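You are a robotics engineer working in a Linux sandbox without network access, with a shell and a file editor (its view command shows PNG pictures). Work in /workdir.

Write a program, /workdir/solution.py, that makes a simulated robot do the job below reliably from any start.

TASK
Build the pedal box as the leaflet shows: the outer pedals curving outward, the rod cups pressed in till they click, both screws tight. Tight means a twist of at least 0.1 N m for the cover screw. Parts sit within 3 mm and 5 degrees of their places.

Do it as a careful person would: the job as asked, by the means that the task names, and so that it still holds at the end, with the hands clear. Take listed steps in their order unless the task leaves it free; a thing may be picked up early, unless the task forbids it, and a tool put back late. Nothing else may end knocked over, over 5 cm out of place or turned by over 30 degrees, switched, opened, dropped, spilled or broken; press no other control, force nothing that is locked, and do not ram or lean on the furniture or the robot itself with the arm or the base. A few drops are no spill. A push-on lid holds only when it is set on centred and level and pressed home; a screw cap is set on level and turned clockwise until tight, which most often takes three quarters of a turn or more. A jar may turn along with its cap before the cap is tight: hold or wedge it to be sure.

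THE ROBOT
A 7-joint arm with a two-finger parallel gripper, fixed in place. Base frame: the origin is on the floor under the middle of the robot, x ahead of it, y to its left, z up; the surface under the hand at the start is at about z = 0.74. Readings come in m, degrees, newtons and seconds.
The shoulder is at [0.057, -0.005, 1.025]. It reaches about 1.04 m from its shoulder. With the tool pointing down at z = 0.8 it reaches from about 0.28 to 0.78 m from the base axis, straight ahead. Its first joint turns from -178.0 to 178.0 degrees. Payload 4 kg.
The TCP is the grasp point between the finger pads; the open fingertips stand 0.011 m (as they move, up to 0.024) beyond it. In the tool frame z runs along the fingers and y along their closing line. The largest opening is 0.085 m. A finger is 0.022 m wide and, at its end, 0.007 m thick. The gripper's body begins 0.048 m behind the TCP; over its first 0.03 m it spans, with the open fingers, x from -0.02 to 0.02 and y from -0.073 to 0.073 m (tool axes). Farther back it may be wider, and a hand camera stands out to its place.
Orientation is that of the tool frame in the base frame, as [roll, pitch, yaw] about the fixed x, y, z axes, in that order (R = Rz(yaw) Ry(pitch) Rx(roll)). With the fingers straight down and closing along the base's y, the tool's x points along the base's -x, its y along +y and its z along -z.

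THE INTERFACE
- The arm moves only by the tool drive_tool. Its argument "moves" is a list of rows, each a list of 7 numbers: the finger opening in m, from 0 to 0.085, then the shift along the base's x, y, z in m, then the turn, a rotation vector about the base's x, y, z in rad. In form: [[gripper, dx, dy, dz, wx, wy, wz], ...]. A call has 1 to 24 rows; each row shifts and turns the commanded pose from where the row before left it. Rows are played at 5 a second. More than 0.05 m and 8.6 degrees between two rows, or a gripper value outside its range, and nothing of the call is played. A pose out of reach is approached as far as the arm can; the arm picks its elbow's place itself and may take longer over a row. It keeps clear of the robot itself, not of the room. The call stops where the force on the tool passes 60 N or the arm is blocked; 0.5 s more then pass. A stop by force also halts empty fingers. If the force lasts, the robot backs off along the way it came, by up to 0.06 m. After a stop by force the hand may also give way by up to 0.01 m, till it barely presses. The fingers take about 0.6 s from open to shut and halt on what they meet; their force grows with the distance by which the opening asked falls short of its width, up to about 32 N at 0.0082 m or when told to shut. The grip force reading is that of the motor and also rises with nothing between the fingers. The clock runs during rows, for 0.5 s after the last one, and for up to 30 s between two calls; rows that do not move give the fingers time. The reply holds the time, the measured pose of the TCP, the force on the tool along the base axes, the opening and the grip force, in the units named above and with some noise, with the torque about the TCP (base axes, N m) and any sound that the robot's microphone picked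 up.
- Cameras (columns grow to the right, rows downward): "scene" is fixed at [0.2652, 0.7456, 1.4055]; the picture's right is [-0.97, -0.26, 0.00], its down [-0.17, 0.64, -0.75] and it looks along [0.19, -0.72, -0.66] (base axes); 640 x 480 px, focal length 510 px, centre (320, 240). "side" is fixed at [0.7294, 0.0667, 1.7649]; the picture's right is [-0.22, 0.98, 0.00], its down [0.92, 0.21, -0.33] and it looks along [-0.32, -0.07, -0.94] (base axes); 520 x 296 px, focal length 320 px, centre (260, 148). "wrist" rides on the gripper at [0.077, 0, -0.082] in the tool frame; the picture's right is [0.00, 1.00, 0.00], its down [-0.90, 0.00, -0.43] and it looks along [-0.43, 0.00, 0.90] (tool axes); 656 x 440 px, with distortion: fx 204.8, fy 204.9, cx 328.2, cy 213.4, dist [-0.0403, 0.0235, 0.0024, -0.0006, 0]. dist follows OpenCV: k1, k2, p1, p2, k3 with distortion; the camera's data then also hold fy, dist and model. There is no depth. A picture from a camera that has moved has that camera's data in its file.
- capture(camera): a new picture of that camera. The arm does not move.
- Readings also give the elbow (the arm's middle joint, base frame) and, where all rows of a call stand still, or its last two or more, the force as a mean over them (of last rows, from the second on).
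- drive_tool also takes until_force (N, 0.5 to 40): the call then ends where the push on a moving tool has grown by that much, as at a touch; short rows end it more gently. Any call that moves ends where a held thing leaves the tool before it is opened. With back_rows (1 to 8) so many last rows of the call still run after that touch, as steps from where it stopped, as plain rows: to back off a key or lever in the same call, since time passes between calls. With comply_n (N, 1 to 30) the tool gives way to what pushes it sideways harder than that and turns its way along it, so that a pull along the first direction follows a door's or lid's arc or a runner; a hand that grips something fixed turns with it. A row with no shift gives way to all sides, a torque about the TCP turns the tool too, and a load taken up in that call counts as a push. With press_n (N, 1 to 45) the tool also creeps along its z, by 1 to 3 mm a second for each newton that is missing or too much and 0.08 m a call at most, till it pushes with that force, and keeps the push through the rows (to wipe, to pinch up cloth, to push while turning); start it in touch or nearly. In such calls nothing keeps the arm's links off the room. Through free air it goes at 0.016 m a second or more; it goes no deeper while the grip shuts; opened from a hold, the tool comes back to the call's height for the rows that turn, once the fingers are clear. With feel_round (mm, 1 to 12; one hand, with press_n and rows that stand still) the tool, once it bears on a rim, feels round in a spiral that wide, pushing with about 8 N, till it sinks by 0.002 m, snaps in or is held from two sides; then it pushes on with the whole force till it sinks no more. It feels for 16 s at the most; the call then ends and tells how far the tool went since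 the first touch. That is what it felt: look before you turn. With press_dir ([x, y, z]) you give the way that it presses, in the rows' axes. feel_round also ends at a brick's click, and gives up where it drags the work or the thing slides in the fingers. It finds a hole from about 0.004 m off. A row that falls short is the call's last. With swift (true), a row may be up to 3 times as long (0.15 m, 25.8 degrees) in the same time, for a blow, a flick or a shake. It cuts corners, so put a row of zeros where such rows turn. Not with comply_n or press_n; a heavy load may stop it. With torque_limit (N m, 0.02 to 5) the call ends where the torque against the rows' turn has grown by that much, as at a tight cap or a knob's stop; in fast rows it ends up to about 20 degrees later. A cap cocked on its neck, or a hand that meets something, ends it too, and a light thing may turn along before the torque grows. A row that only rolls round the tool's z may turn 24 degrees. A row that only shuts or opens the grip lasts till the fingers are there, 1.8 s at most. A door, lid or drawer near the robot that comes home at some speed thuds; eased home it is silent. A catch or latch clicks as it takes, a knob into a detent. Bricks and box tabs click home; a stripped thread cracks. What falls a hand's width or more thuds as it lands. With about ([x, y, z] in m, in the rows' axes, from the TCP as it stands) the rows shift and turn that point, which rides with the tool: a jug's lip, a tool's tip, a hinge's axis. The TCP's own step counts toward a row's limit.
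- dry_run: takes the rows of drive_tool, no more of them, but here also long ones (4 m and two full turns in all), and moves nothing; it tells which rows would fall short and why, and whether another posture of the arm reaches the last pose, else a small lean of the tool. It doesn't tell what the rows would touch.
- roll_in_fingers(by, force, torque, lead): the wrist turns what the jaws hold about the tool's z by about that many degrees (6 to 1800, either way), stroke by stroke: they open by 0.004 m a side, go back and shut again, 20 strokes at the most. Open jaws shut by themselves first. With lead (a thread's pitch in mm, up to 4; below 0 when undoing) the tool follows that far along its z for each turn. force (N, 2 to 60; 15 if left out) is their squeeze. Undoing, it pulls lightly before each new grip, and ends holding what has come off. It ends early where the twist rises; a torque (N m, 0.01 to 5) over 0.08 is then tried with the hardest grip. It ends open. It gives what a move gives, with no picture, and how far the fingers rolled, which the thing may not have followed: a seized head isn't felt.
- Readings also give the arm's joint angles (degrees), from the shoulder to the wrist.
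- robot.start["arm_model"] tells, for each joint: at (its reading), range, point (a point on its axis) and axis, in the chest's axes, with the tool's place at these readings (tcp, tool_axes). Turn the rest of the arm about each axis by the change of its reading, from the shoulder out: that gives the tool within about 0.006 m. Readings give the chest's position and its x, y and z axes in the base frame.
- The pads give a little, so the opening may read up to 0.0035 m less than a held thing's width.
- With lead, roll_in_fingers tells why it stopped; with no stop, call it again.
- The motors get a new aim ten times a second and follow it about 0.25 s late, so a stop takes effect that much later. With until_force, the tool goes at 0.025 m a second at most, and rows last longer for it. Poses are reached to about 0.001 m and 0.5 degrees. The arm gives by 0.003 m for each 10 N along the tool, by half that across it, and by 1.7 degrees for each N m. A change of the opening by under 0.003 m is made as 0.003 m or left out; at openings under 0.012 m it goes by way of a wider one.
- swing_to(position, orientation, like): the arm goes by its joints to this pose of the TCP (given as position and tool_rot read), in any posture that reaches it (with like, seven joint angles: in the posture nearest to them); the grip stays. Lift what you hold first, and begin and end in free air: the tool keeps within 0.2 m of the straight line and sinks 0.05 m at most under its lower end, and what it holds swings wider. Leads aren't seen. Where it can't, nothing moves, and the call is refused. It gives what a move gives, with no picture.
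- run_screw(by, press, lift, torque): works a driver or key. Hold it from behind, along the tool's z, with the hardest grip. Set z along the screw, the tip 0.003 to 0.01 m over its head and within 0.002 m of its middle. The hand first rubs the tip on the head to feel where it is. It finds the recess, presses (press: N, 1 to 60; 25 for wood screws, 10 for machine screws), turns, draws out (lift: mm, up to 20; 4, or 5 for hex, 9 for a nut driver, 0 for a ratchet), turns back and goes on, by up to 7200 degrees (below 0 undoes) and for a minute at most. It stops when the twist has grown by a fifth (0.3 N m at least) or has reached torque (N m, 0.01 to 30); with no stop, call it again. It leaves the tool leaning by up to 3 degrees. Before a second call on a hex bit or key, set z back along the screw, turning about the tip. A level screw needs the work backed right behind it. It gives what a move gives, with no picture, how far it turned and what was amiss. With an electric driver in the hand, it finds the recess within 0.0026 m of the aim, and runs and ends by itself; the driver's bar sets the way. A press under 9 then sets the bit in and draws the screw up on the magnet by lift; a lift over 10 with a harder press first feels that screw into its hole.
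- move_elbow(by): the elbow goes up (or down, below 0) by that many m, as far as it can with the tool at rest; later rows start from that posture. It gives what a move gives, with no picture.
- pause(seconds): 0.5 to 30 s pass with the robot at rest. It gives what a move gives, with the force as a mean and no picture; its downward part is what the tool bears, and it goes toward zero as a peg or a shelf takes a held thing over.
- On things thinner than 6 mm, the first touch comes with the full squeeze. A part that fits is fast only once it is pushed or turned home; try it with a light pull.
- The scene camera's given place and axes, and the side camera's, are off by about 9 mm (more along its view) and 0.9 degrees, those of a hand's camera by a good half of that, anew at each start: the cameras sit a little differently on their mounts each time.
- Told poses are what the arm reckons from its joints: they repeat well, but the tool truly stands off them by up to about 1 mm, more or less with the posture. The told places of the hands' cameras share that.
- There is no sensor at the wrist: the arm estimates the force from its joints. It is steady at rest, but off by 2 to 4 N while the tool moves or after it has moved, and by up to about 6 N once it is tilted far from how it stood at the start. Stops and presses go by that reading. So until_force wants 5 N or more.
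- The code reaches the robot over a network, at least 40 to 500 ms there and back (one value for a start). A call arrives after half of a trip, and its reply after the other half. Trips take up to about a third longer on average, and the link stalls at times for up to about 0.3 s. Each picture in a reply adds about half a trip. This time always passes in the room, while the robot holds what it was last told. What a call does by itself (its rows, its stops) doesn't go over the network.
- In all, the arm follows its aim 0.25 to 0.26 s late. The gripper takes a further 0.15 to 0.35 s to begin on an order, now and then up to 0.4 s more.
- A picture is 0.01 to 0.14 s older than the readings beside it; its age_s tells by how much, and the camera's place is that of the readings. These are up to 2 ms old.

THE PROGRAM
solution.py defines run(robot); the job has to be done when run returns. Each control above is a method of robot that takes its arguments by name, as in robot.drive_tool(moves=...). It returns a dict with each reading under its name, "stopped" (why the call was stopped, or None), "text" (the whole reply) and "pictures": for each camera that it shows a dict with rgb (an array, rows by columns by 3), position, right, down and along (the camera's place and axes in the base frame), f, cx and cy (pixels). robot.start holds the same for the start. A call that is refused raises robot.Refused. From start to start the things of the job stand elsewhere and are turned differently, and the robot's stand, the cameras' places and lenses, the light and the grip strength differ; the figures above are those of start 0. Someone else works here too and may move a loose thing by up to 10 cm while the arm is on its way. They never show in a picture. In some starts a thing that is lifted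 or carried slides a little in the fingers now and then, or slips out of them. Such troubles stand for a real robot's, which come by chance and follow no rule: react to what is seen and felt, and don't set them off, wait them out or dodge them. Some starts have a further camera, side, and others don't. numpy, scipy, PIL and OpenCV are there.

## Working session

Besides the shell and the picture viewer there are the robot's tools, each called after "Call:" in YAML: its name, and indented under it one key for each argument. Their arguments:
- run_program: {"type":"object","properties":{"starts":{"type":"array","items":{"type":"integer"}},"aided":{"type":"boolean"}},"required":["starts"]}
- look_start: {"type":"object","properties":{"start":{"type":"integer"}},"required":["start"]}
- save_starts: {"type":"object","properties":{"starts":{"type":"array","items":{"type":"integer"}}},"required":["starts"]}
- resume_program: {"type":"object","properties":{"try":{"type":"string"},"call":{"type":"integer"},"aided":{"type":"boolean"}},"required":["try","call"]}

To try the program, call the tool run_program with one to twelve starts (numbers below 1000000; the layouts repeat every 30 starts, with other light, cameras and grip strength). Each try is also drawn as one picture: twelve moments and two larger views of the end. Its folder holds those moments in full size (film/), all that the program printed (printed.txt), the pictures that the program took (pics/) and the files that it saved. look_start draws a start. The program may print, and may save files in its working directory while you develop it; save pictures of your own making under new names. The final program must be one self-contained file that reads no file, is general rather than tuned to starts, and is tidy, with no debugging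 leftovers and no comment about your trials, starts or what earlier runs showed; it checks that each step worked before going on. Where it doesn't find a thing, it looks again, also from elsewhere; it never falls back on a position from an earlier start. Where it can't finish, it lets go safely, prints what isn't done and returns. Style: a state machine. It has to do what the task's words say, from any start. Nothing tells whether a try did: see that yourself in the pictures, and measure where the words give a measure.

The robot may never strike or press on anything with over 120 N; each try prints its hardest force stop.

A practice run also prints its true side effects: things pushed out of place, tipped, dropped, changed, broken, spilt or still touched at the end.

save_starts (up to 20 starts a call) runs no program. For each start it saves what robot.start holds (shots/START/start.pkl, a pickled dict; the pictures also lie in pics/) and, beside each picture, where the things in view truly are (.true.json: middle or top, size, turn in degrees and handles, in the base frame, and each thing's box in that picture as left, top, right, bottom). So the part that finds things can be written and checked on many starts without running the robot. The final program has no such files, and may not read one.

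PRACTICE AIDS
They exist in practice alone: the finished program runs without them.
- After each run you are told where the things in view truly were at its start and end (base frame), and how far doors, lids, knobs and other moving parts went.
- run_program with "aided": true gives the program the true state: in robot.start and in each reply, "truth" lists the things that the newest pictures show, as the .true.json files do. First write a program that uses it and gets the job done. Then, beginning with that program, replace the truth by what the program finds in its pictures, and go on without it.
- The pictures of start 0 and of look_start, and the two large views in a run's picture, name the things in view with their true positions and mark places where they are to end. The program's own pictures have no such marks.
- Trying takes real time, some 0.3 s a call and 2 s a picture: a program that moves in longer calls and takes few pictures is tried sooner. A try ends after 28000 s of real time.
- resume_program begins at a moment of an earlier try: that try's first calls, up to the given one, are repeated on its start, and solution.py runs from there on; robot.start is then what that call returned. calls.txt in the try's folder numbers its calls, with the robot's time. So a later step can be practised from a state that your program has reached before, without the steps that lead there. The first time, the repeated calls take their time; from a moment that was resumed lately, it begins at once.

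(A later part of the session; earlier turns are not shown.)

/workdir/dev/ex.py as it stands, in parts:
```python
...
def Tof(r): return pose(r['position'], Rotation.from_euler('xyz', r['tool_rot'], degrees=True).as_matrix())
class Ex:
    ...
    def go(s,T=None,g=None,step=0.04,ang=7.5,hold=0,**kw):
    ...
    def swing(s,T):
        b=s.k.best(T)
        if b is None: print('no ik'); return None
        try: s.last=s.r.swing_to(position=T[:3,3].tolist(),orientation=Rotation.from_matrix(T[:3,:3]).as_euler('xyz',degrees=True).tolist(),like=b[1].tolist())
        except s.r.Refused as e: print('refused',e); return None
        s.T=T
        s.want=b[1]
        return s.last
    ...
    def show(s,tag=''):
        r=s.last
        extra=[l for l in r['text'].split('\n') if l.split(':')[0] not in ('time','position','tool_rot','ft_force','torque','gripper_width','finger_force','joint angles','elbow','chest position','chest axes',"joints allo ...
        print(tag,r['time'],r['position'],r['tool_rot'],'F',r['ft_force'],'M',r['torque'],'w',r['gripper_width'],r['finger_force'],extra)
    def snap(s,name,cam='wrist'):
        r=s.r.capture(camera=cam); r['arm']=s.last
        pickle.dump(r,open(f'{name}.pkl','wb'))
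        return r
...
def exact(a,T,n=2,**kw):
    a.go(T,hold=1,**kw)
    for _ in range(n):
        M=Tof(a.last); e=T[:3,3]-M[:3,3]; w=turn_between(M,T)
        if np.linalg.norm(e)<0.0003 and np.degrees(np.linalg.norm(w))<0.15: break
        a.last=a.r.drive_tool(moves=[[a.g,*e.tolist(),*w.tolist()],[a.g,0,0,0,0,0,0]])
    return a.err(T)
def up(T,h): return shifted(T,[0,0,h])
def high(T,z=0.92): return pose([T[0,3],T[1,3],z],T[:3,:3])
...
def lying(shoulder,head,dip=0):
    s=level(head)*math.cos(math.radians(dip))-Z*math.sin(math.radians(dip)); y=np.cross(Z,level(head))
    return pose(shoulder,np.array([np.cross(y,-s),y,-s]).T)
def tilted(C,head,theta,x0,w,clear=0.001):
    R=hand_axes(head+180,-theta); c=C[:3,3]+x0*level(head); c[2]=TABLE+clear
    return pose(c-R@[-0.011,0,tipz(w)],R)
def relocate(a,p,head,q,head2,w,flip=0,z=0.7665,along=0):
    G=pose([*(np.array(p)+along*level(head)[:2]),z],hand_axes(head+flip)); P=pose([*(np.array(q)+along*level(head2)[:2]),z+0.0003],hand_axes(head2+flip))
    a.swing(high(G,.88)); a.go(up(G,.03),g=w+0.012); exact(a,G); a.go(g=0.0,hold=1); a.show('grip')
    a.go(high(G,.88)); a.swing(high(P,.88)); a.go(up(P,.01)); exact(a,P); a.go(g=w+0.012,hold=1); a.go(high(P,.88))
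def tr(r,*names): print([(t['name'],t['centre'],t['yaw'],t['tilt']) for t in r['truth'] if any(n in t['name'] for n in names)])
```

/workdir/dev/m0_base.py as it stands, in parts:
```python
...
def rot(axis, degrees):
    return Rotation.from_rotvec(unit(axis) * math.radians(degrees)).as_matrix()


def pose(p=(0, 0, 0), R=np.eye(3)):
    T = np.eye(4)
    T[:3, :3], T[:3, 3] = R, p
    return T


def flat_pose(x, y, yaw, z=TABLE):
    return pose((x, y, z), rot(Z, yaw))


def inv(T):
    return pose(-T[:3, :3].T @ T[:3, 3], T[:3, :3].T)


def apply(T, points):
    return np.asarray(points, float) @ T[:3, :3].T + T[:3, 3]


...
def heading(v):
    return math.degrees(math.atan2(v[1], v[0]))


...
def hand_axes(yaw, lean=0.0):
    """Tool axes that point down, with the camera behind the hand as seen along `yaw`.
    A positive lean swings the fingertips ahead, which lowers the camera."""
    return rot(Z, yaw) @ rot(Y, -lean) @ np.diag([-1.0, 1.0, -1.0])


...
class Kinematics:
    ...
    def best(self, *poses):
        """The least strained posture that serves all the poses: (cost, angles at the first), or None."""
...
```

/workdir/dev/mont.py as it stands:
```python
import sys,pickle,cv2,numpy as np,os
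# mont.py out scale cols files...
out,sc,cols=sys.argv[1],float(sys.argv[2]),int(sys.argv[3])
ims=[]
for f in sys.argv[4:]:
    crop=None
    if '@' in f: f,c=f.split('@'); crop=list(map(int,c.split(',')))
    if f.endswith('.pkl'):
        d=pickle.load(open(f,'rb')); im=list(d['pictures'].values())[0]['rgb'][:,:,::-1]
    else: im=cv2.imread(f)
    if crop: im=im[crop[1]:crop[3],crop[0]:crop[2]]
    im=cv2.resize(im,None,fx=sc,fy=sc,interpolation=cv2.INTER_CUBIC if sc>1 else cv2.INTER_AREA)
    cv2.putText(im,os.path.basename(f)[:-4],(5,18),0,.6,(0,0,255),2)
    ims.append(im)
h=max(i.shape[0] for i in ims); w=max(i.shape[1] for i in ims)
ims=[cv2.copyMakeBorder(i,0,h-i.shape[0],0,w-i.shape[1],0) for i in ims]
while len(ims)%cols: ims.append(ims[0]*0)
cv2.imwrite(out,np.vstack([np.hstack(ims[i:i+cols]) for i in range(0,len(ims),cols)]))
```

View /workdir/runs/007_start21/film.png

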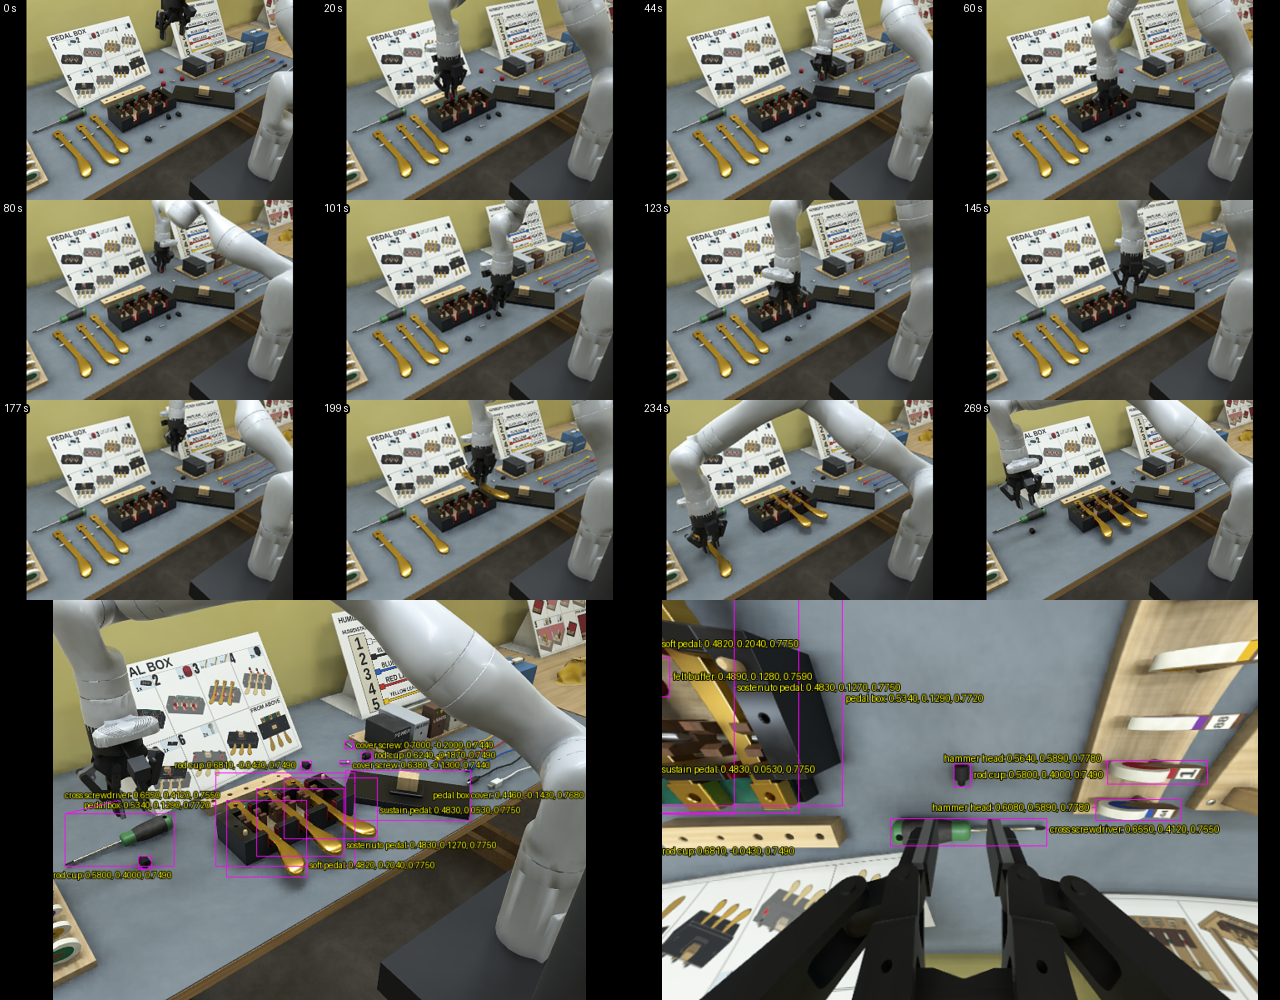

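```bash
cd /workdir
cat > dev/e6.py <<'E'
def run(robot):
    a=Ex(robot)
    C=lying([0.58+0.0035,0.40,0.749],0)
    G=tilted(C,0,55,-0.0135,0.018)
    a.swing(high(G,.88)); a.go(up(G,.03),g=0.03); print(exact(a,G)); a.show('at'); a.snap('c0'); a.go(g=0.0,hold=1); a.show('grip'); a.snap('c1')
    a.go(high(G,.88)); a.snap('c2')
    H=inv(C)@G
    for yaw in (0,180):
        P=flat_pose(0.590,0.128,yaw,0.783)@H
        if P[0,2]>0: break
    print(P,a.k.best(P))
    a.swing(high(P,.90)); a.snap('c3'); print(exact(a,up(P,.012))); a.show('over'); tr(a.snap('c4'),'cup','pedal')
    a.go(up(P,-.008),step=0.002,until_force=6,hold=0); a.show('touch'); tr(a.snap('c5'),'cup','pedal')
    for f in (10,20,30):
        a.go(hold=8,press_n=f,press_dir=[0,0,-1]); a.show('press'); tr(a.snap(f'c6{f}'),'cup','sosten')
    a.go(up(a.T,0.007),step=0.002,hold=2); a.show('pull');tr(a.snap('c7'),'cup','sosten')
    a.go(g=0.03,hold=1); a.go(high(P,.88)); tr(a.snap('c8'),'cup','pedal')
E
cat dev/m0_base.py dev/ex.py dev/e6.py > solution.py; tail -1 runs/007_start21/calls.txt
```

```text
160 269.3 s capture
```

Call:
resume_program:
  try: "runs/007_start21"
  call: 159
  aided: true

```text
start 21: the program ran to its end; ended at 314 s after 28 calls; force stops 1, the hardest at 60 N; side effects: none; picture: runs/008_start21/film.png
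truly, at the start (base frame, m): pedal box middle [0.535, 0.13, 0.772], turned -90.0 degrees; felt buffer middle [0.638, -0.075, 0.749], turned -178.0 degrees; soft pedal middle [0.481, 0.442, 0.748], turned -85.0 degrees; felt buffer middle [0.621, -0.181, 0.749], turned 66.0 degrees; sostenuto pedal middle [0.491, 0.302, 0.747], turned -90.0 degrees; felt buffer middle [0.746, -0.15, 0.749], turned 96.0 degrees; sustain pedal middle [0.469, 0.361, 0.748], turned -90.0 degrees; pedal box cover middle [0.446, -0.143, 0.768], turned -142.0 degrees; rod cup middle [0.415, 0.03, 0.749], turned -179.0 degrees; rod cup middle [0.375, 0.209, 0.749], turned -62.0 degrees; rod cup middle [0.432, 0.07, 0.749], turned -27.0 degrees; cover screw middle [0.405, 0.121, 0.744], turned -157.0 degrees; cover screw middle [0.638, -0.13, 0.744], turned -17.0 degrees; parts block middle [0.658, 0.13, 0.751], turned -90.0 degrees; leaflet middle [0.825, 0.127, 0.873], turned -82.0 degrees; red plug middle [0.47, -0.323, 0.747], turned 0.0 degrees
truly, at the end (base frame, m): pedal box middle [0.534, 0.129, 0.772], turned -90.0 degrees; felt buffer middle [0.489, 0.198, 0.759], turned 65.0 degrees; soft pedal middle [0.483, 0.204, 0.775], turned -89.0 degrees; felt buffer middle [0.489, 0.128, 0.759], turned -52.0 degrees; sostenuto pedal middle [0.483, 0.127, 0.775], turned -89.0 degrees; felt buffer middle [0.49, 0.058, 0.759], turned -74.0 degrees; sustain pedal middle [0.483, 0.053, 0.775], turned -90.0 degrees; pedal box cover middle [0.446, -0.143, 0.768], turned -142.0 degrees; rod cup middle [0.59, 0.128, 0.786], turned 171.0 degrees; rod cup middle [0.624, -0.187, 0.749], turned 180.0 degrees; rod cup middle [0.681, -0.043, 0.749], turned 90.0 degrees; cover screw middle [0.7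, -0.2, 0.744], turned 117.0 degrees; cover screw middle [0.638, -0.13, 0.744], turned -17.0 degrees; parts block middle [0.658, 0.13, 0.751], turned -90.0 degrees; leaflet middle [0.825, 0.127, 0.873], turned -82.0 degrees; cross screwdriver middle [0.655, 0.412, 0.755], turned 90.0 degrees
he force on the tool changed by as much as was asked; the commanded pose now lies on the row's line, as far along as the tool got"]
[('pedal box', [0.534, 0.129, 0.772], -90.0, 0), ('soft pedal', [0.482, 0.204, 0.775], -89.0, 0), ('sostenuto pedal', [0.483, 0.127, 0.775], -89.0, 0), ('sustain pedal', [0.483, 0.053, 0.775], -90.0, 0), ('pedal box cover', [0.446, -0.143, 0.768], -142.0, 0), ('rod cup', [0.59, 0.129, 0.791], 172.0, 1), ('rod cup', [0.624, -0.187, 0.749], 180.0, 90), ('rod cup', [0.681, -0.043, 0.749], 90.0, 90)]
press 302.8 [0.575, 0.1286, 0.8107] [180.0, 35.5, -179.9] F [-2.6, -0.4, 9.9] M [-0.07, 0.45, 0.04] w 0.0175 38.1 ['mean force: [-2.11, -0.35, 8.13]', 'stops so far: 1, the hardest at 60 N']
[('sostenuto pedal', [0.483, 0.127, 0.776], -89.0, 0), ('rod cup', [0.59, 0.129, 0.787], 171.0, 1), ('rod cup', [0.624, -0.187, 0.749], 180.0, 90), ('rod cup', [0.681, -0.043, 0.749], 90.0, 90)]
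press 305.4 [0.5754, 0.1286, 0.8092] [-180.0, 35.9, -179.9] F [-5.9, -1.7, 19.1] M [-0.12, 0.36, 0.04] w 0.0175 37.5 ['mean force: [-5.66, -1.5, 18.58]', 'heard: snap', 'stops so far: 1, the hardest at 60 N']
[('sostenuto pedal', [0.483, 0.127, 0.776], -89.0, 0), ('rod cup', [0.59, 0.129, 0.786], 171.0, 0), ('rod cup', [0.624, -0.187, 0.749], 180.0, 90), ('rod cup', [0.681, -0.043, 0.749], 90.0, 90)]
press 308.0 [0.5779, 0.1286, 0.8076] [179.7, 37.0, 179.8] F [-8.1, -2.9, 30.6] M [-0.14, 0.04, 0.01] w 0.0175 38.2 ['mean force: [-7.69, -2.75, 27.63]', 'stops so far: 1, the hardest at 60 N']
[('sostenuto pedal', [0.485, 0.127, 0.78], -89.0, 3), ('rod cup', [0.593, 0.129, 0.784], 171.0, 3), ('rod cup', [0.624, -0.187, 0.749], 180.0, 90), ('rod cup', [0.681, -0.043, 0.749], 90.0, 90)]
pull 310.0 [0.5765, 0.1287, 0.8084] [179.8, 36.6, 179.9] F [-7.1, -1.5, 21.1] M [-0.16, -0.04, -0.01] w 0.0175 37.1 ['mean force: [-6.75, -1.38, 20.88]', 'stops so far: 1, the hardest at 60 N']
[('sostenuto pedal', [0.484, 0.127, 0.777], -89.0, 1), ('rod cup', [0.591, 0.129, 0.785], 171.0, 1), ('rod cup', [0.624, -0.187, 0.749], 180.0, 90), ('rod cup', [0.681, -0.043, 0.749], 90.0, 90)]
[('pedal box', [0.534, 0.129, 0.772], -90.0, 0), ('soft pedal', [0.483, 0.204, 0.775], -89.0, 0), ('sostenuto pedal', [0.483, 0.127, 0.775], -89.0, 0), ('sustain pedal', [0.483, 0.053, 0.775], -90.0, 0), ('pedal box cover', [0.446, -0.143, 0.768], -142.0, 0), ('rod cup', [0.59, 0.128, 0.786], 171.0, 0), ('rod cup', [0.624, -0.187, 0.749], 180.0, 90), ('rod cup', [0.681, -0.043, 0.749], 90.0, 90)]
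```

```bash
cd /workdir; R=$(ls -d runs/* | tail -1); cut -c1-420 $R/printed.txt | sed "s/'stops so far[^']*'//; s/the commanded pose now.*//" | head -24; python3 dev/mont.py tmp/a.png 2 3 $R/{c0,c1,c2,c4,c5,c630}.pkl@200,130,460,360
```

```text
(array([0.2, 0.1, 0.2]), array([-0.06, -0.1 , -0.08]))
at 286.3 [0.5565, 0.4001, 0.7642] [179.9, -55.1, 0.0] F [0.9, -1.3, 0.1] M [-0.04, 0.34, 0.18] w 0.0304 0.1 []
grip 287.7 [0.5564, 0.4, 0.7642] [179.9, -55.1, 0.0] F [0.8, -1.0, 0.5] M [-0.07, 0.34, 0.15] w 0.0119 37.4 ['mean force: [0.86, -1.22, 0.38]', ]
[[-8.19152044e-01  1.22464680e-16  5.73576436e-01  5.74991065e-01]
 [ 1.70560048e-16  1.00000000e+00  3.00743382e-17  1.28000000e-01]
 [-5.73576436e-01  1.22464680e-16 -8.19152044e-01  8.10182250e-01]
 [ 0.00000000e+00  0.00000000e+00  0.00000000e+00  1.00000000e+00]] (0.14573811087584534, array([  9.05811602,  38.28233829, -16.18096764, 123.01050219,
       124.22881993,  25.20154471,  40.61052868]))
refused it found no way there; nothing moved
(array([ 0.1, -0.1,  0.7]), array([-0.08, -0.2 ,  0.14]))
over 297.9 [0.5751, 0.1279, 0.8229] [-179.9, 35.2, -179.8] F [0.0, 0.6, 0.2] M [-0.21, 0.2, -0.01] w 0.0175 37.9 []
[('pedal box', [0.534, 0.129, 0.772], -90.0, 0), ('soft pedal', [0.482, 0.204, 0.775], -89.0, 0), ('sostenuto pedal', [0.483, 0.127, 0.775], -89.0, 0), ('sustain pedal', [0.483, 0.053, 0.775], -90.0, 0), ('pedal box cover', [0.446, -0.143, 0.768], -142.0, 0), ('rod cup', [0.59, 0.128, 0.799], 172.0, 1), ('rod cup', [0.624, -0.187, 0.749], 180.0, 90), ('rod cup', [0.681, -0.043, 0.749], 90.0, 90)]
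STOP stopped in row 7: the force on the tool changed by as much as was asked; 
touch 300.1 [0.5748, 0.1287, 0.8148] [-179.9, 35.1, -179.8] F [-0.4, -0.3, 1.0] M [-0.13, 0.35, 0.06] w 0.0175 37.7 [, "stopped in row 7: the force on the tool changed by as much as was asked; 
[('pedal box', [0.534, 0.129, 0.772], -90.0, 0), ('soft pedal', [0.482, 0.204, 0.775], -89.0, 0), ('sostenuto pedal', [0.483, 0.127, 0.775], -89.0, 0), ('sustain pedal', [0.483, 0.053, 0.775], -90.0, 0), ('pedal box cover', [0.446, -0.143, 0.768], -142.0, 0), ('rod cup', [0.59, 0.129, 0.791], 172.0, 1), ('rod cup', [0.624, -0.187, 0.749], 180.0, 90), ('rod cup', [0.681, -0.043, 0.749], 90.0, 90)]
press 302.8 [0.575, 0.1286, 0.8107] [180.0, 35.5, -179.9] F [-2.6, -0.4, 9.9] M [-0.07, 0.45, 0.04] w 0.0175 38.1 ['mean force: [-2.11, -0.35, 8.13]', ]
[('sostenuto pedal', [0.483, 0.127, 0.776], -89.0, 0), ('rod cup', [0.59, 0.129, 0.787], 171.0, 1), ('rod cup', [0.624, -0.187, 0.749], 180.0, 90), ('rod cup', [0.681, -0.043, 0.749], 90.0, 90)]
press 305.4 [0.5754, 0.1286, 0.8092] [-180.0, 35.9, -179.9] F [-5.9, -1.7, 19.1] M [-0.12, 0.36, 0.04] w 0.0175 37.5 ['mean force: [-5.66, -1.5, 18.58]', 'heard: snap', ]
[('sostenuto pedal', [0.483, 0.127, 0.776], -89.0, 0), ('rod cup', [0.59, 0.129, 0.786], 171.0, 0), ('rod cup', [0.624, -0.187, 0.749], 180.0, 90), ('rod cup', [0.681, -0.043, 0.749], 90.0, 90)]
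press 308.0 [0.5779, 0.1286, 0.8076] [179.7, 37.0, 179.8] F [-8.1, -2.9, 30.6] M [-0.14, 0.04, 0.01] w 0.0175 38.2 ['mean force: [-7.69, -2.75, 27.63]', ]
[('sostenuto pedal', [0.485, 0.127, 0.78], -89.0, 3), ('rod cup', [0.593, 0.129, 0.784], 171.0, 3), ('rod cup', [0.624, -0.187, 0.749], 180.0, 90), ('rod cup', [0.681, -0.043, 0.749], 90.0, 90)]
pull 310.0 [0.5765, 0.1287, 0.8084] [179.8, 36.6, 179.9] F [-7.1, -1.5, 21.1] M [-0.16, -0.04, -0.01] w 0.0175 37.1 ['mean force: [-6.75, -1.38, 20.88]', ]
[('sostenuto pedal', [0.484, 0.127, 0.777], -89.0, 1), ('rod cup', [0.591, 0.129, 0.785], 171.0, 1), ('rod cup', [0.624, -0.187, 0.749], 180.0, 90), ('rod cup', [0.681, -0.043, 0.749], 90.0, 90)]
[('pedal box', [0.534, 0.129, 0.772], -90.0, 0), ('soft pedal', [0.483, 0.204, 0.775], -89.0, 0), ('sostenuto pedal', [0.483, 0.127, 0.775], -89.0, 0), ('sustain pedal', [0.483, 0.053, 0.775], -90.0, 0), ('pedal box cover', [0.446, -0.143, 0.768], -142.0, 0), ('rod cup', [0.59, 0.128, 0.786], 171.0, 0), ('rod cup', [0.624, -0.187, 0.749], 180.0, 90), ('rod cup', [0.681, -0.043, 0.749], 90.0, 90)]
```

View /workdir/tmp/a.png

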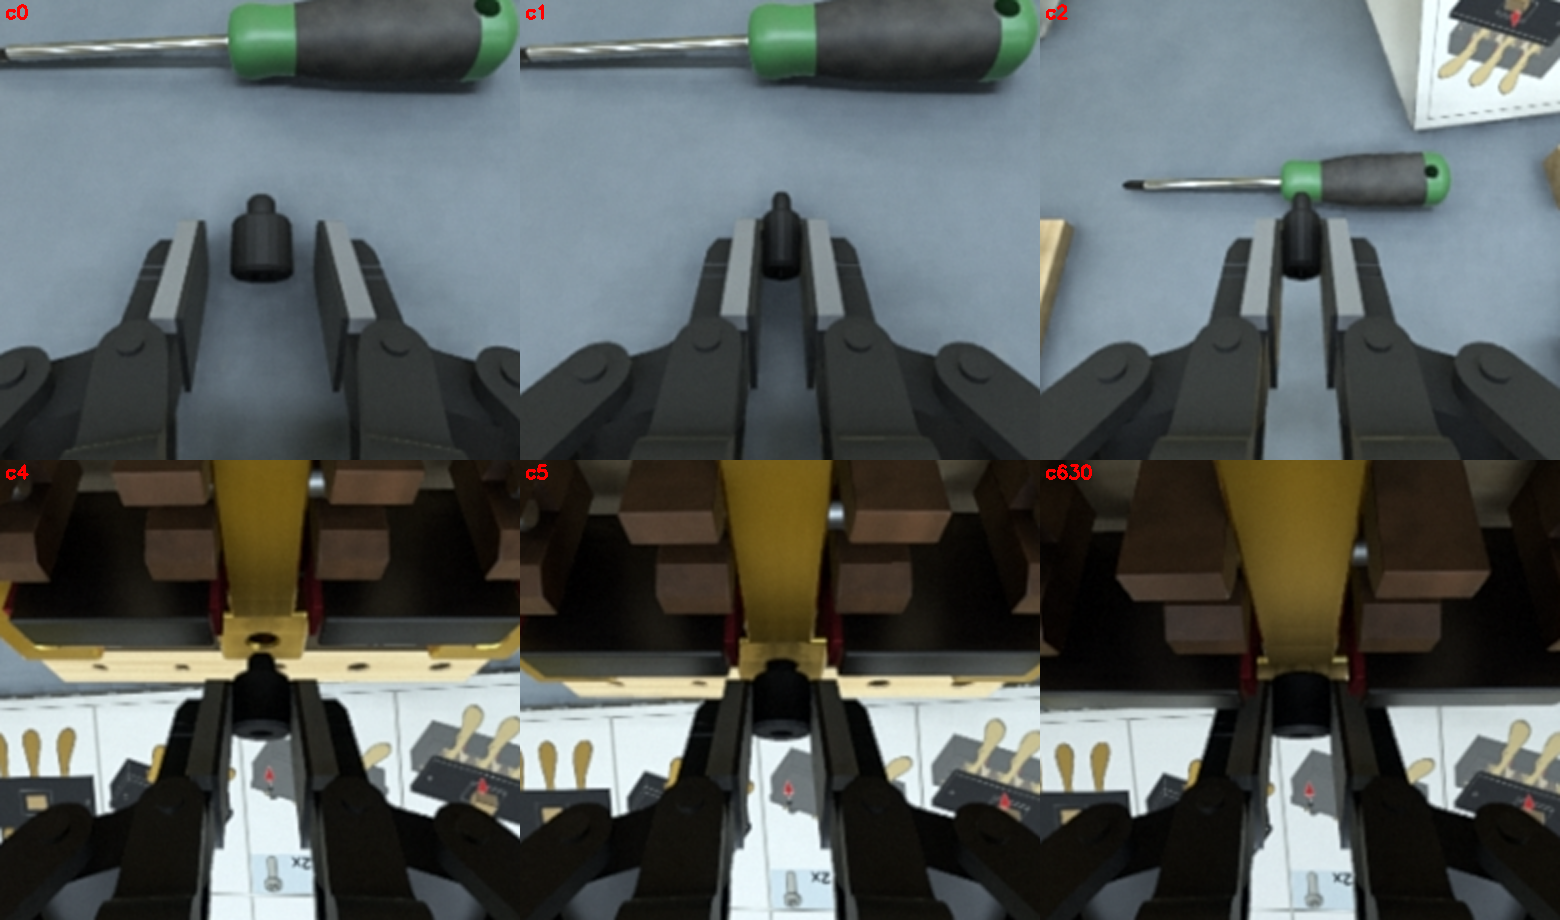

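```bash
cd /workdir
cat > dev/e7.py <<'E'
def run(robot):
    a=Ex(robot); a.g=0.03
    B=flat_pose(0.534,0.1287,-90)@pose((0,-0.02,0))
    Cv=flat_pose(0.446,-0.143,-142); H=pose((0,0,0.056),hand_axes(0))
    G=Cv@H
    a.swing(high(G,.90)); a.go(up(G,.04),g=0.05); print(exact(a,G)); a.go(g=0.0,hold=1); a.show('grip')
    a.go(high(G,.91),step=0.02,hold=3); a.show('lift'); a.snap('v0')
    P=B@pose((0,0,0.055))@H
    a.swing(high(P,.91)); print(exact(a,up(P,.014))); a.show('over'); a.snap('v1')
    a.go(up(P,-.006),step=0.002,until_force=8); a.show('touch'); tr(a.snap('v2'),'box')
    a.go(hold=8,press_n=20); a.show('press'); tr(a.snap('v3'),'box')
    a.go(g=0.045,hold=1); a.go(high(P,.9)); tr(a.snap('v4'),'box')
    relocate(a,(0.70,-0.2),180,(0.58,0.40),0,0.0105,z=0.7655,along=-0.009)
    tr(a.snap('v5'),'screw')
    C=lying([0.58-0.0077,0.40,0.7452],0,8)
    G=tilted(C,0,55,-0.004,0.0105,0.0007)
    a.swing(high(G,.88)); a.go(up(G,.03),g=0.022); print(exact(a,G)); a.show('at'); a.snap('s0'); a.go(g=0.0,hold=1); a.show('grip'); a.snap('s1')
    a.go(high(G,.90)); tr(a.snap('s2'),'screw')
    H=inv(C)@G
    for yaw in (0,180):
        P=pose(apply(B,[-0.116,0,0.070]),rot(Z,yaw))@H
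        if P[0,2]>0: break
    a.go(high(P,.90),ang=5); print(exact(a,up(P,.024))); a.show('over'); tr(a.snap('s3'),'screw')
    a.go(up(P,.004),step=0.002,until_force=5,hold=0); a.show('touch'); tr(a.snap('s4'),'screw')
    a.go(g=0.02,hold=1); a.go(high(P,.88)); tr(a.snap('s5'),'screw','box')
E
cat dev/m0_base.py dev/ex.py dev/e7.py > solution.py; tail -1 runs/008_start21/calls.txt
```

```text
186 314.1 s capture
```

Call:
resume_program:
  try: "runs/008_start21"
  call: 185
  aided: true

```text
start 21: the program ran to its end; ended at 411 s after 55 calls; force stops 0; side effects: none; picture: runs/009_start21/film.png
truly, at the start (base frame, m): pedal box middle [0.535, 0.13, 0.772], turned -90.0 degrees; felt buffer middle [0.638, -0.075, 0.749], turned -178.0 degrees; soft pedal middle [0.481, 0.442, 0.748], turned -85.0 degrees; felt buffer middle [0.621, -0.181, 0.749], turned 66.0 degrees; sostenuto pedal middle [0.491, 0.302, 0.747], turned -90.0 degrees; felt buffer middle [0.746, -0.15, 0.749], turned 96.0 degrees; sustain pedal middle [0.469, 0.361, 0.748], turned -90.0 degrees; pedal box cover middle [0.446, -0.143, 0.768], turned -142.0 degrees; rod cup middle [0.415, 0.03, 0.749], turned -179.0 degrees; rod cup middle [0.375, 0.209, 0.749], turned -62.0 degrees; rod cup middle [0.432, 0.07, 0.749], turned -27.0 degrees; cover screw middle [0.405, 0.121, 0.744], turned -157.0 degrees; cover screw middle [0.638, -0.13, 0.744], turned -17.0 degrees; parts block middle [0.658, 0.13, 0.751], turned -90.0 degrees; leaflet middle [0.825, 0.127, 0.873], turned -82.0 degrees; red plug middle [0.47, -0.323, 0.747], turned 0.0 degrees
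truly, at the end (base frame, m): pedal box middle [0.534, 0.129, 0.772], turned -90.0 degrees; soft pedal middle [0.483, 0.204, 0.775], turned -89.0 degrees; sostenuto pedal middle [0.483, 0.127, 0.775], turned -89.0 degrees; sustain pedal middle [0.483, 0.053, 0.775], turned -90.0 degrees; pedal box cover middle [0.514, 0.129, 0.824], turned -90.0 degrees; rod cup middle [0.59, 0.128, 0.786], turned 171.0 degrees; rod cup middle [0.624, -0.187, 0.749], turned 180.0 degrees; rod cup middle [0.681, -0.043, 0.749], turned 90.0 degrees; cover screw middle [0.513, 0.245, 0.808], turned 161.0 degrees; cover screw middle [0.638, -0.13, 0.744], turned -17.0 degrees; parts block middle [0.658, 0.13, 0.751], turned -90.0 degrees; cross screwdriver middle [0.655, 0.412, 0.755], turned 90.0 degrees; leaflet middle [0.825, 0.127, 0.873], turned -82.0 degrees; hammer head middle [0.476, 0.589, 0.778], turned -180.0 degrees; hammer head middle [0.564, 0.589, 0.778], turned 180.0 degrees; hammer head middle [0.432, 0.589, 0.778], turned -180.0 degrees
, 0.3, 90.3] F [-6.1, -3.5, 18.4] M [-0.08, 0.2, 0.06] w 0.028 37.8 ['mean force: [-5.24, -3.09, 14.81]', 'stops so far: 1, the hardest at 60 N']
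[('pedal box', [0.534, 0.129, 0.772], -90.0, 0), ('pedal box cover', [0.514, 0.129, 0.824], -90.0, 0)]
[('pedal box', [0.534, 0.129, 0.772], -90.0, 0), ('pedal box cover', [0.514, 0.129, 0.824], -90.0, 0)]
grip 353.2 [0.7092, -0.2003, 0.7658] [179.9, 0.0, 0.4] F [0.0, 1.0, 0.5] M [-0.26, 0.12, -0.12] w 0.0109 37.7 ['mean force: [-0.02, 1.02, 0.63]', 'stops so far: 1, the hardest at 60 N']
[('cover screw', [0.581, 0.4, 0.744], -66.0, 82), ('cover screw', [0.638, -0.13, 0.744], -17.0, 82), ('cross screwdriver', [0.655, 0.412, 0.755], 90.0, 0)]
(array([ 0.4, -1.1, -0.8]), array([ 0.23, -0.3 , -0.07]))
at 389.6 [0.5549, 0.3989, 0.763] [-179.6, -55.3, -0.4] F [-1.8, 0.5, 0.3] M [-0.14, 0.15, -0.08] w 0.0224 0.1 ['stops so far: 1, the hardest at 60 N']
grip 391.2 [0.555, 0.3991, 0.7634] [-179.5, -55.4, -0.4] F [-0.8, 0.6, 1.3] M [-0.13, 0.12, -0.09] w 0.0105 38.2 ['mean force: [-1.28, 0.52, 0.82]', 'stops so far: 1, the hardest at 60 N']
[('cover screw', [0.581, 0.399, 0.881], -63.0, 81), ('cover screw', [0.638, -0.13, 0.744], -17.0, 82), ('cross screwdriver', [0.655, 0.412, 0.755], 90.0, 0)]
(array([ 0.2,  0.1, -0.2]), array([-0.09, -0.  ,  0.05]))
over 404.7 [0.4983, 0.2448, 0.854] [-179.9, 27.0, -179.9] F [-1.0, 0.7, 2.1] M [-0.22, 0.06, -0.13] w 0.0105 37.7 ['stops so far: 1, the hardest at 60 N']
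[('cover screw', [0.514, 0.245, 0.825], 163.0, 1), ('cover screw', [0.638, -0.13, 0.744], -17.0, 82), ('cross screwdriver', [0.655, 0.412, 0.755], 90.0, 0)]
STOP stopped in row 11: the force on the tool changed by as much as was asked; the commanded pose now lies on the row's line, as far along as the tool got
touch 407.7 [0.4983, 0.2449, 0.8386] [-179.9, 27.0, -179.9] F [-1.5, 0.3, 2.9] M [-0.1, 0.11, -0.11] w 0.0105 37.0 ['stops so far: 1, the hardest at 60 N', "stopped in row 11: the force on the tool changed by as much as was asked; the commanded pose now lies on the row's line, as far along as the tool got"]
[('cover screw', [0.514, 0.245, 0.809], 163.0, 1), ('cover screw', [0.638, -0.13, 0.744], -17.0, 82), ('cross screwdriver', [0.655, 0.412, 0.755], 90.0, 0)]
[('pedal box', [0.534, 0.129, 0.772], -90.0, 0), ('pedal box cover', [0.514, 0.129, 0.824], -90.0, 0), ('cover screw', [0.513, 0.245, 0.808], 161.0, 0), ('cover screw', [0.638, -0.13, 0.744], -17.0, 82), ('cross screwdriver', [0.655, 0.412, 0.755], 90.0, 0)]
```

```bash
cd /workdir; R=$(ls -d runs/* | tail -1); cut -c1-300 $R/printed.txt | sed "s/'stops so far[^']*'//; s/the commanded pose now.*//" | head -14; python3 dev/mont.py tmp/a.png 2 3 $R/{s0,s1,s2,s3,s4,s5}.pkl@200,130,460,360; tail -1 $R/calls.txt
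```

```text
(array([-0.5,  0.1,  0.3]), array([0.05, 0.42, 0.2 ]))
grip 327.4 [0.4454, -0.1428, 0.7963] [-179.8, 0.3, 38.1] F [-0.4, 1.1, 2.1] M [0.0, 0.17, 0.15] w 0.028 37.6 ['mean force: [-0.15, 1.09, 0.41]', ]
lift 329.8 [0.4461, -0.1434, 0.9097] [-179.7, 0.3, 38.2] F [-0.3, -0.6, -3.3] M [0.07, 0.12, 0.0] w 0.028 37.6 ['mean force: [-0.37, -0.52, -2.79]', ]
(array([ 0.1, -0.1, -0.2]), array([ 0.1, -0. , -0.1]))
over 334.7 [0.5141, 0.1286, 0.8648] [-180.0, -0.1, 89.9] F [0.6, -0.3, -2.9] M [-0.03, 0.17, -0.03] w 0.028 37.8 []
STOP stopped in row 10: the force on the tool changed by as much as was asked; 
touch 337.6 [0.514, 0.1286, 0.852] [179.9, 0.5, 90.3] F [-0.3, -2.0, -1.0] M [0.21, 0.04, 0.15] w 0.028 37.3 [, "stopped in row 10: the force on the tool changed by as much as was asked; 
[('pedal box', [0.534, 0.129, 0.772], -90.0, 0), ('pedal box cover', [0.514, 0.129, 0.824], -90.0, 0)]
press 340.2 [0.5142, 0.1286, 0.852] [-179.9, 0.3, 90.3] F [-6.1, -3.5, 18.4] M [-0.08, 0.2, 0.06] w 0.028 37.8 ['mean force: [-5.24, -3.09, 14.81]', ]
[('pedal box', [0.534, 0.129, 0.772], -90.0, 0), ('pedal box cover', [0.514, 0.129, 0.824], -90.0, 0)]
[('pedal box', [0.534, 0.129, 0.772], -90.0, 0), ('pedal box cover', [0.514, 0.129, 0.824], -90.0, 0)]
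grip 353.2 [0.7092, -0.2003, 0.7658] [179.9, 0.0, 0.4] F [0.0, 1.0, 0.5] M [-0.26, 0.12, -0.12] w 0.0109 37.7 ['mean force: [-0.02, 1.02, 0.63]', ]
[('cover screw', [0.581, 0.4, 0.744], -66.0, 82), ('cover screw', [0.638, -0.13, 0.744], -17.0, 82), ('cross screwdriver', [0.655, 0.412, 0.755], 90.0, 0)]
(array([ 0.4, -1.1, -0.8]), array([ 0.23, -0.3 , -0.07]))
240 410.5 s capture
```

View /workdir/tmp/a.png

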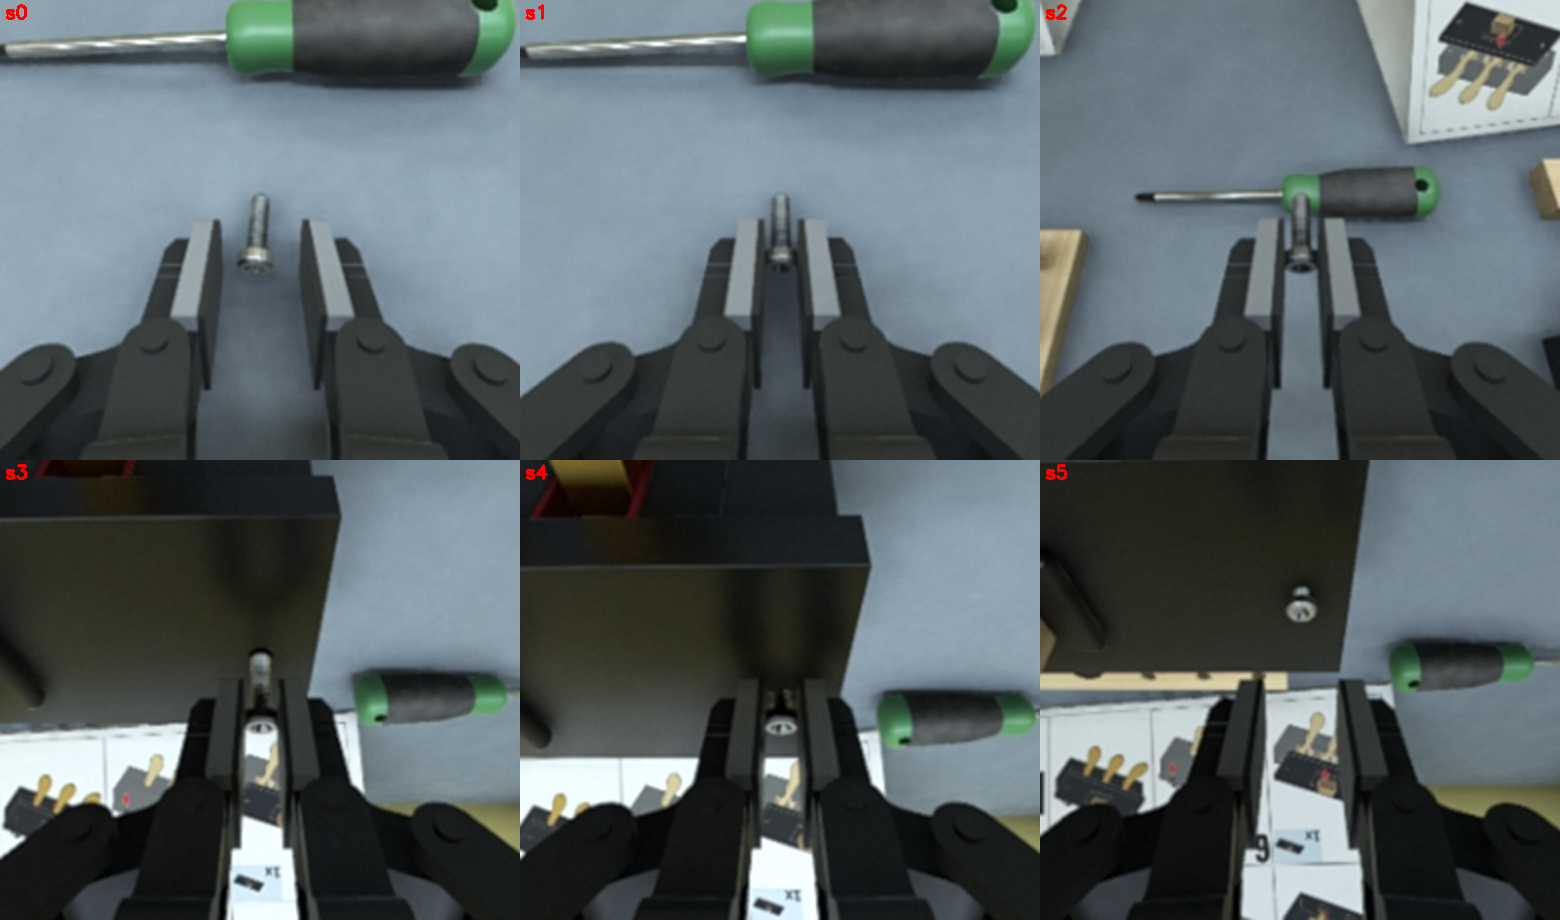

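```bash
cd /workdir
cat > dev/e8.py <<'E'
def run(robot):
    a=Ex(robot); a.g=0.02
    G=pose([0.5137,0.2448,0.8168+0.0243],hand_axes(-120))
    a.swing(high(G,.90)); a.go(up(G,.02),g=0.02); print(exact(a,G)); a.show('at'); a.snap('r0')
    for i in range(4):
        t=time.time()
        a.last=robot.roll_in_fingers(by=1080,force=15,torque=0.15,lead=0.8); a.show('roll'); print(time.time()-t, [k for k in a.last if k not in ('text',)][9:],a.last['stopped']); tr(a.snap(f'r{i+1}'),'screw','cover')
    a.T=Tof(a.last); a.go(high(a.T,.88),g=0.03); tr(a.snap('r9'),'screw','box')
E
cat dev/m0_base.py dev/ex.py dev/e8.py > solution.py
```

```text
(no output)
```

Call:
resume_program:
  try: "runs/009_start21"
  call: 239
  aided: true

```text
start 21: the program ran to its end; ended at 555 s after 16 calls; force stops 0; side effects: none; picture: runs/010_start21/film.png
truly, at the start (base frame, m): pedal box middle [0.535, 0.13, 0.772], turned -90.0 degrees; felt buffer middle [0.638, -0.075, 0.749], turned -178.0 degrees; soft pedal middle [0.481, 0.442, 0.748], turned -85.0 degrees; felt buffer middle [0.621, -0.181, 0.749], turned 66.0 degrees; sostenuto pedal middle [0.491, 0.302, 0.747], turned -90.0 degrees; felt buffer middle [0.746, -0.15, 0.749], turned 96.0 degrees; sustain pedal middle [0.469, 0.361, 0.748], turned -90.0 degrees; pedal box cover middle [0.446, -0.143, 0.768], turned -142.0 degrees; rod cup middle [0.415, 0.03, 0.749], turned -179.0 degrees; rod cup middle [0.375, 0.209, 0.749], turned -62.0 degrees; rod cup middle [0.432, 0.07, 0.749], turned -27.0 degrees; cover screw middle [0.405, 0.121, 0.744], turned -157.0 degrees; cover screw middle [0.638, -0.13, 0.744], turned -17.0 degrees; parts block middle [0.658, 0.13, 0.751], turned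 -90.0 degrees; leaflet middle [0.825, 0.127, 0.873], turned -82.0 degrees; red plug middle [0.47, -0.323, 0.747], turned 0.0 degrees
truly, at the end (base frame, m): pedal box middle [0.534, 0.129, 0.772], turned -90.0 degrees; soft pedal middle [0.483, 0.205, 0.775], turned -89.0 degrees; sostenuto pedal middle [0.483, 0.127, 0.775], turned -89.0 degrees; sustain pedal middle [0.483, 0.053, 0.775], turned -90.0 degrees; pedal box cover middle [0.514, 0.129, 0.824], turned -90.0 degrees; rod cup middle [0.59, 0.128, 0.786], turned 171.0 degrees; rod cup middle [0.624, -0.187, 0.749], turned 180.0 degrees; rod cup middle [0.681, -0.043, 0.749], turned 90.0 degrees; cover screw middle [0.514, 0.245, 0.804], turned 125.0 degrees; cover screw middle [0.638, -0.13, 0.744], turned -17.0 degrees; parts block middle [0.658, 0.13, 0.751], turned -90.0 degrees; cross screwdriver middle [0.655, 0.412, 0.755], turned 90.0 degrees; leaflet middle [0.825, 0.127, 0.873], turned -82.0 degrees; hammer head middle [0.564, 0.589, 0.778], turned 180.0 degrees; hammer head middle [0.476, 0.589, 0.778], turned -180.0 degrees; hammer head middle [0.52, 0.589, 0.778], turned -180.0 degrees
ops so far', 'fingers rolled', 'strokes', 'truth', 'pictures'] None
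[('pedal box cover', [0.514, 0.129, 0.824], -90.0, 0), ('cover screw', [0.513, 0.245, 0.805], -55.0, 0), ('cover screw', [0.638, -0.13, 0.744], -17.0, 82), ('cross screwdriver', [0.655, 0.412, 0.755], 90.0, 0)]
roll 548.3 [0.5135, 0.2442, 0.8403] [-179.3, -0.5, -13.4] F [0.6, -0.1, 1.1] M [-0.04, 0.06, 0.06] w 0.0 30.6 ['mean force: [0.95, -0.24, 2.56]', 'stops so far: 1, the hardest at 60 N', 'fingers rolled: 553.0', 'strokes: 5', 'stopped: the grip shut on nothing']
24.760843992233276 ['joint angles', 'elbow', 'chest position', 'chest axes', 'stops so far', 'fingers rolled', 'strokes', 'truth', 'pictures'] the grip shut on nothing
[('pedal box cover', [0.514, 0.129, 0.824], -90.0, 0), ('cover screw', [0.514, 0.245, 0.804], 125.0, 0), ('cover screw', [0.638, -0.13, 0.744], -17.0, 82), ('cross screwdriver', [0.655, 0.412, 0.755], 90.0, 0)]
roll 550.6 [0.5135, 0.2442, 0.8403] [-179.3, -0.5, -13.4] F [0.3, -0.2, 0.7] M [-0.04, 0.06, 0.06] w 0.0 30.2 ['mean force: [0.29, -0.22, 0.75]', 'stops so far: 1, the hardest at 60 N', 'fingers rolled: 0.0', 'strokes: 0', 'stopped: the jaws are shut, and hold nothing']
1.5544373989105225 ['joint angles', 'elbow', 'chest position', 'chest axes', 'stops so far', 'fingers rolled', 'strokes', 'truth', 'pictures'] the jaws are shut, and hold nothing
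[('pedal box cover', [0.514, 0.129, 0.824], -90.0, 0), ('cover screw', [0.514, 0.245, 0.804], 125.0, 0), ('cover screw', [0.638, -0.13, 0.744], -17.0, 82), ('cross screwdriver', [0.655, 0.412, 0.755], 90.0, 0)]
roll 553.0 [0.5135, 0.2442, 0.8403] [-179.3, -0.5, -13.4] F [0.3, -0.2, 0.7] M [-0.03, 0.06, 0.06] w 0.0 30.2 ['mean force: [0.35, -0.18, 0.72]', 'stops so far: 1, the hardest at 60 N', 'fingers rolled: 0.0', 'strokes: 0', 'stopped: the jaws are shut, and hold nothing']
1.564650535583496 ['joint angles', 'elbow', 'chest position', 'chest axes', 'stops so far', 'fingers rolled', 'strokes', 'truth', 'pictures'] the jaws are shut, and hold nothing
[('pedal box cover', [0.514, 0.129, 0.824], -90.0, 0), ('cover screw', [0.514, 0.245, 0.804], 125.0, 0), ('cover screw', [0.638, -0.13, 0.744], -17.0, 82), ('cross screwdriver', [0.655, 0.412, 0.755], 90.0, 0)]
[('pedal box', [0.534, 0.129, 0.772], -90.0, 0), ('pedal box cover', [0.514, 0.129, 0.824], -90.0, 0), ('cover screw', [0.514, 0.245, 0.804], 125.0, 0), ('cover screw', [0.638, -0.13, 0.744], -17.0, 82), ('cross screwdriver', [0.655, 0.412, 0.755], 90.0, 0)]
```

```bash
cd /workdir; R=$(ls -d runs/* | tail -1); cut -c1-500 $R/printed.txt | sed "s/'stops so far[^']*'//; s/the commanded pose now.*//" | head -14; python3 dev/mont.py tmp/a.png 2.5 3 $R/{r0,r1,r2,r3,r4,r9}.pkl@250,180,410,330; tail -1 $R/calls.txt
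```

```text
(array([0.6, 0.1, 0. ]), array([ 0.2 ,  0.35, -0.  ]))
at 422.0 [0.5143, 0.2449, 0.8411] [-179.6, 0.0, 60.0] F [-0.8, -0.1, 0.4] M [0.0, 0.13, 0.0] w 0.0199 0.1 []
roll 484.9 [0.5138, 0.2446, 0.8392] [179.9, 0.7, -170.1] F [-0.3, -1.1, 0.1] M [0.01, 0.01, 0.01] w 0.0161 0.1 ['mean force: [-0.26, -1.17, 0.1]', , 'fingers rolled: 950.0', 'strokes: 6']
24.590490102767944 ['joint angles', 'elbow', 'chest position', 'chest axes', , 'fingers rolled', 'strokes', 'truth', 'pictures'] None
[('pedal box cover', [0.514, 0.129, 0.824], -90.0, 0), ('cover screw', [0.513, 0.245, 0.805], -55.0, 0), ('cover screw', [0.638, -0.13, 0.744], -17.0, 82), ('cross screwdriver', [0.655, 0.412, 0.755], 90.0, 0)]
roll 548.3 [0.5135, 0.2442, 0.8403] [-179.3, -0.5, -13.4] F [0.6, -0.1, 1.1] M [-0.04, 0.06, 0.06] w 0.0 30.6 ['mean force: [0.95, -0.24, 2.56]', , 'fingers rolled: 553.0', 'strokes: 5', 'stopped: the grip shut on nothing']
24.760843992233276 ['joint angles', 'elbow', 'chest position', 'chest axes', , 'fingers rolled', 'strokes', 'truth', 'pictures'] the grip shut on nothing
[('pedal box cover', [0.514, 0.129, 0.824], -90.0, 0), ('cover screw', [0.514, 0.245, 0.804], 125.0, 0), ('cover screw', [0.638, -0.13, 0.744], -17.0, 82), ('cross screwdriver', [0.655, 0.412, 0.755], 90.0, 0)]
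roll 550.6 [0.5135, 0.2442, 0.8403] [-179.3, -0.5, -13.4] F [0.3, -0.2, 0.7] M [-0.04, 0.06, 0.06] w 0.0 30.2 ['mean force: [0.29, -0.22, 0.75]', , 'fingers rolled: 0.0', 'strokes: 0', 'stopped: the jaws are shut, and hold nothing']
1.5544373989105225 ['joint angles', 'elbow', 'chest position', 'chest axes', , 'fingers rolled', 'strokes', 'truth', 'pictures'] the jaws are shut, and hold nothing
[('pedal box cover', [0.514, 0.129, 0.824], -90.0, 0), ('cover screw', [0.514, 0.245, 0.804], 125.0, 0), ('cover screw', [0.638, -0.13, 0.744], -17.0, 82), ('cross screwdriver', [0.655, 0.412, 0.755], 90.0, 0)]
roll 553.0 [0.5135, 0.2442, 0.8403] [-179.3, -0.5, -13.4] F [0.3, -0.2, 0.7] M [-0.03, 0.06, 0.06] w 0.0 30.2 ['mean force: [0.35, -0.18, 0.72]', , 'fingers rolled: 0.0', 'strokes: 0', 'stopped: the jaws are shut, and hold nothing']
1.564650535583496 ['joint angles', 'elbow', 'chest position', 'chest axes', , 'fingers rolled', 'strokes', 'truth', 'pictures'] the jaws are shut, and hold nothing
[('pedal box cover', [0.514, 0.129, 0.824], -90.0, 0), ('cover screw', [0.514, 0.245, 0.804], 125.0, 0), ('cover screw', [0.638, -0.13, 0.744], -17.0, 82), ('cross screwdriver', [0.655, 0.412, 0.755], 90.0, 0)]
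255 554.6 s capture
```

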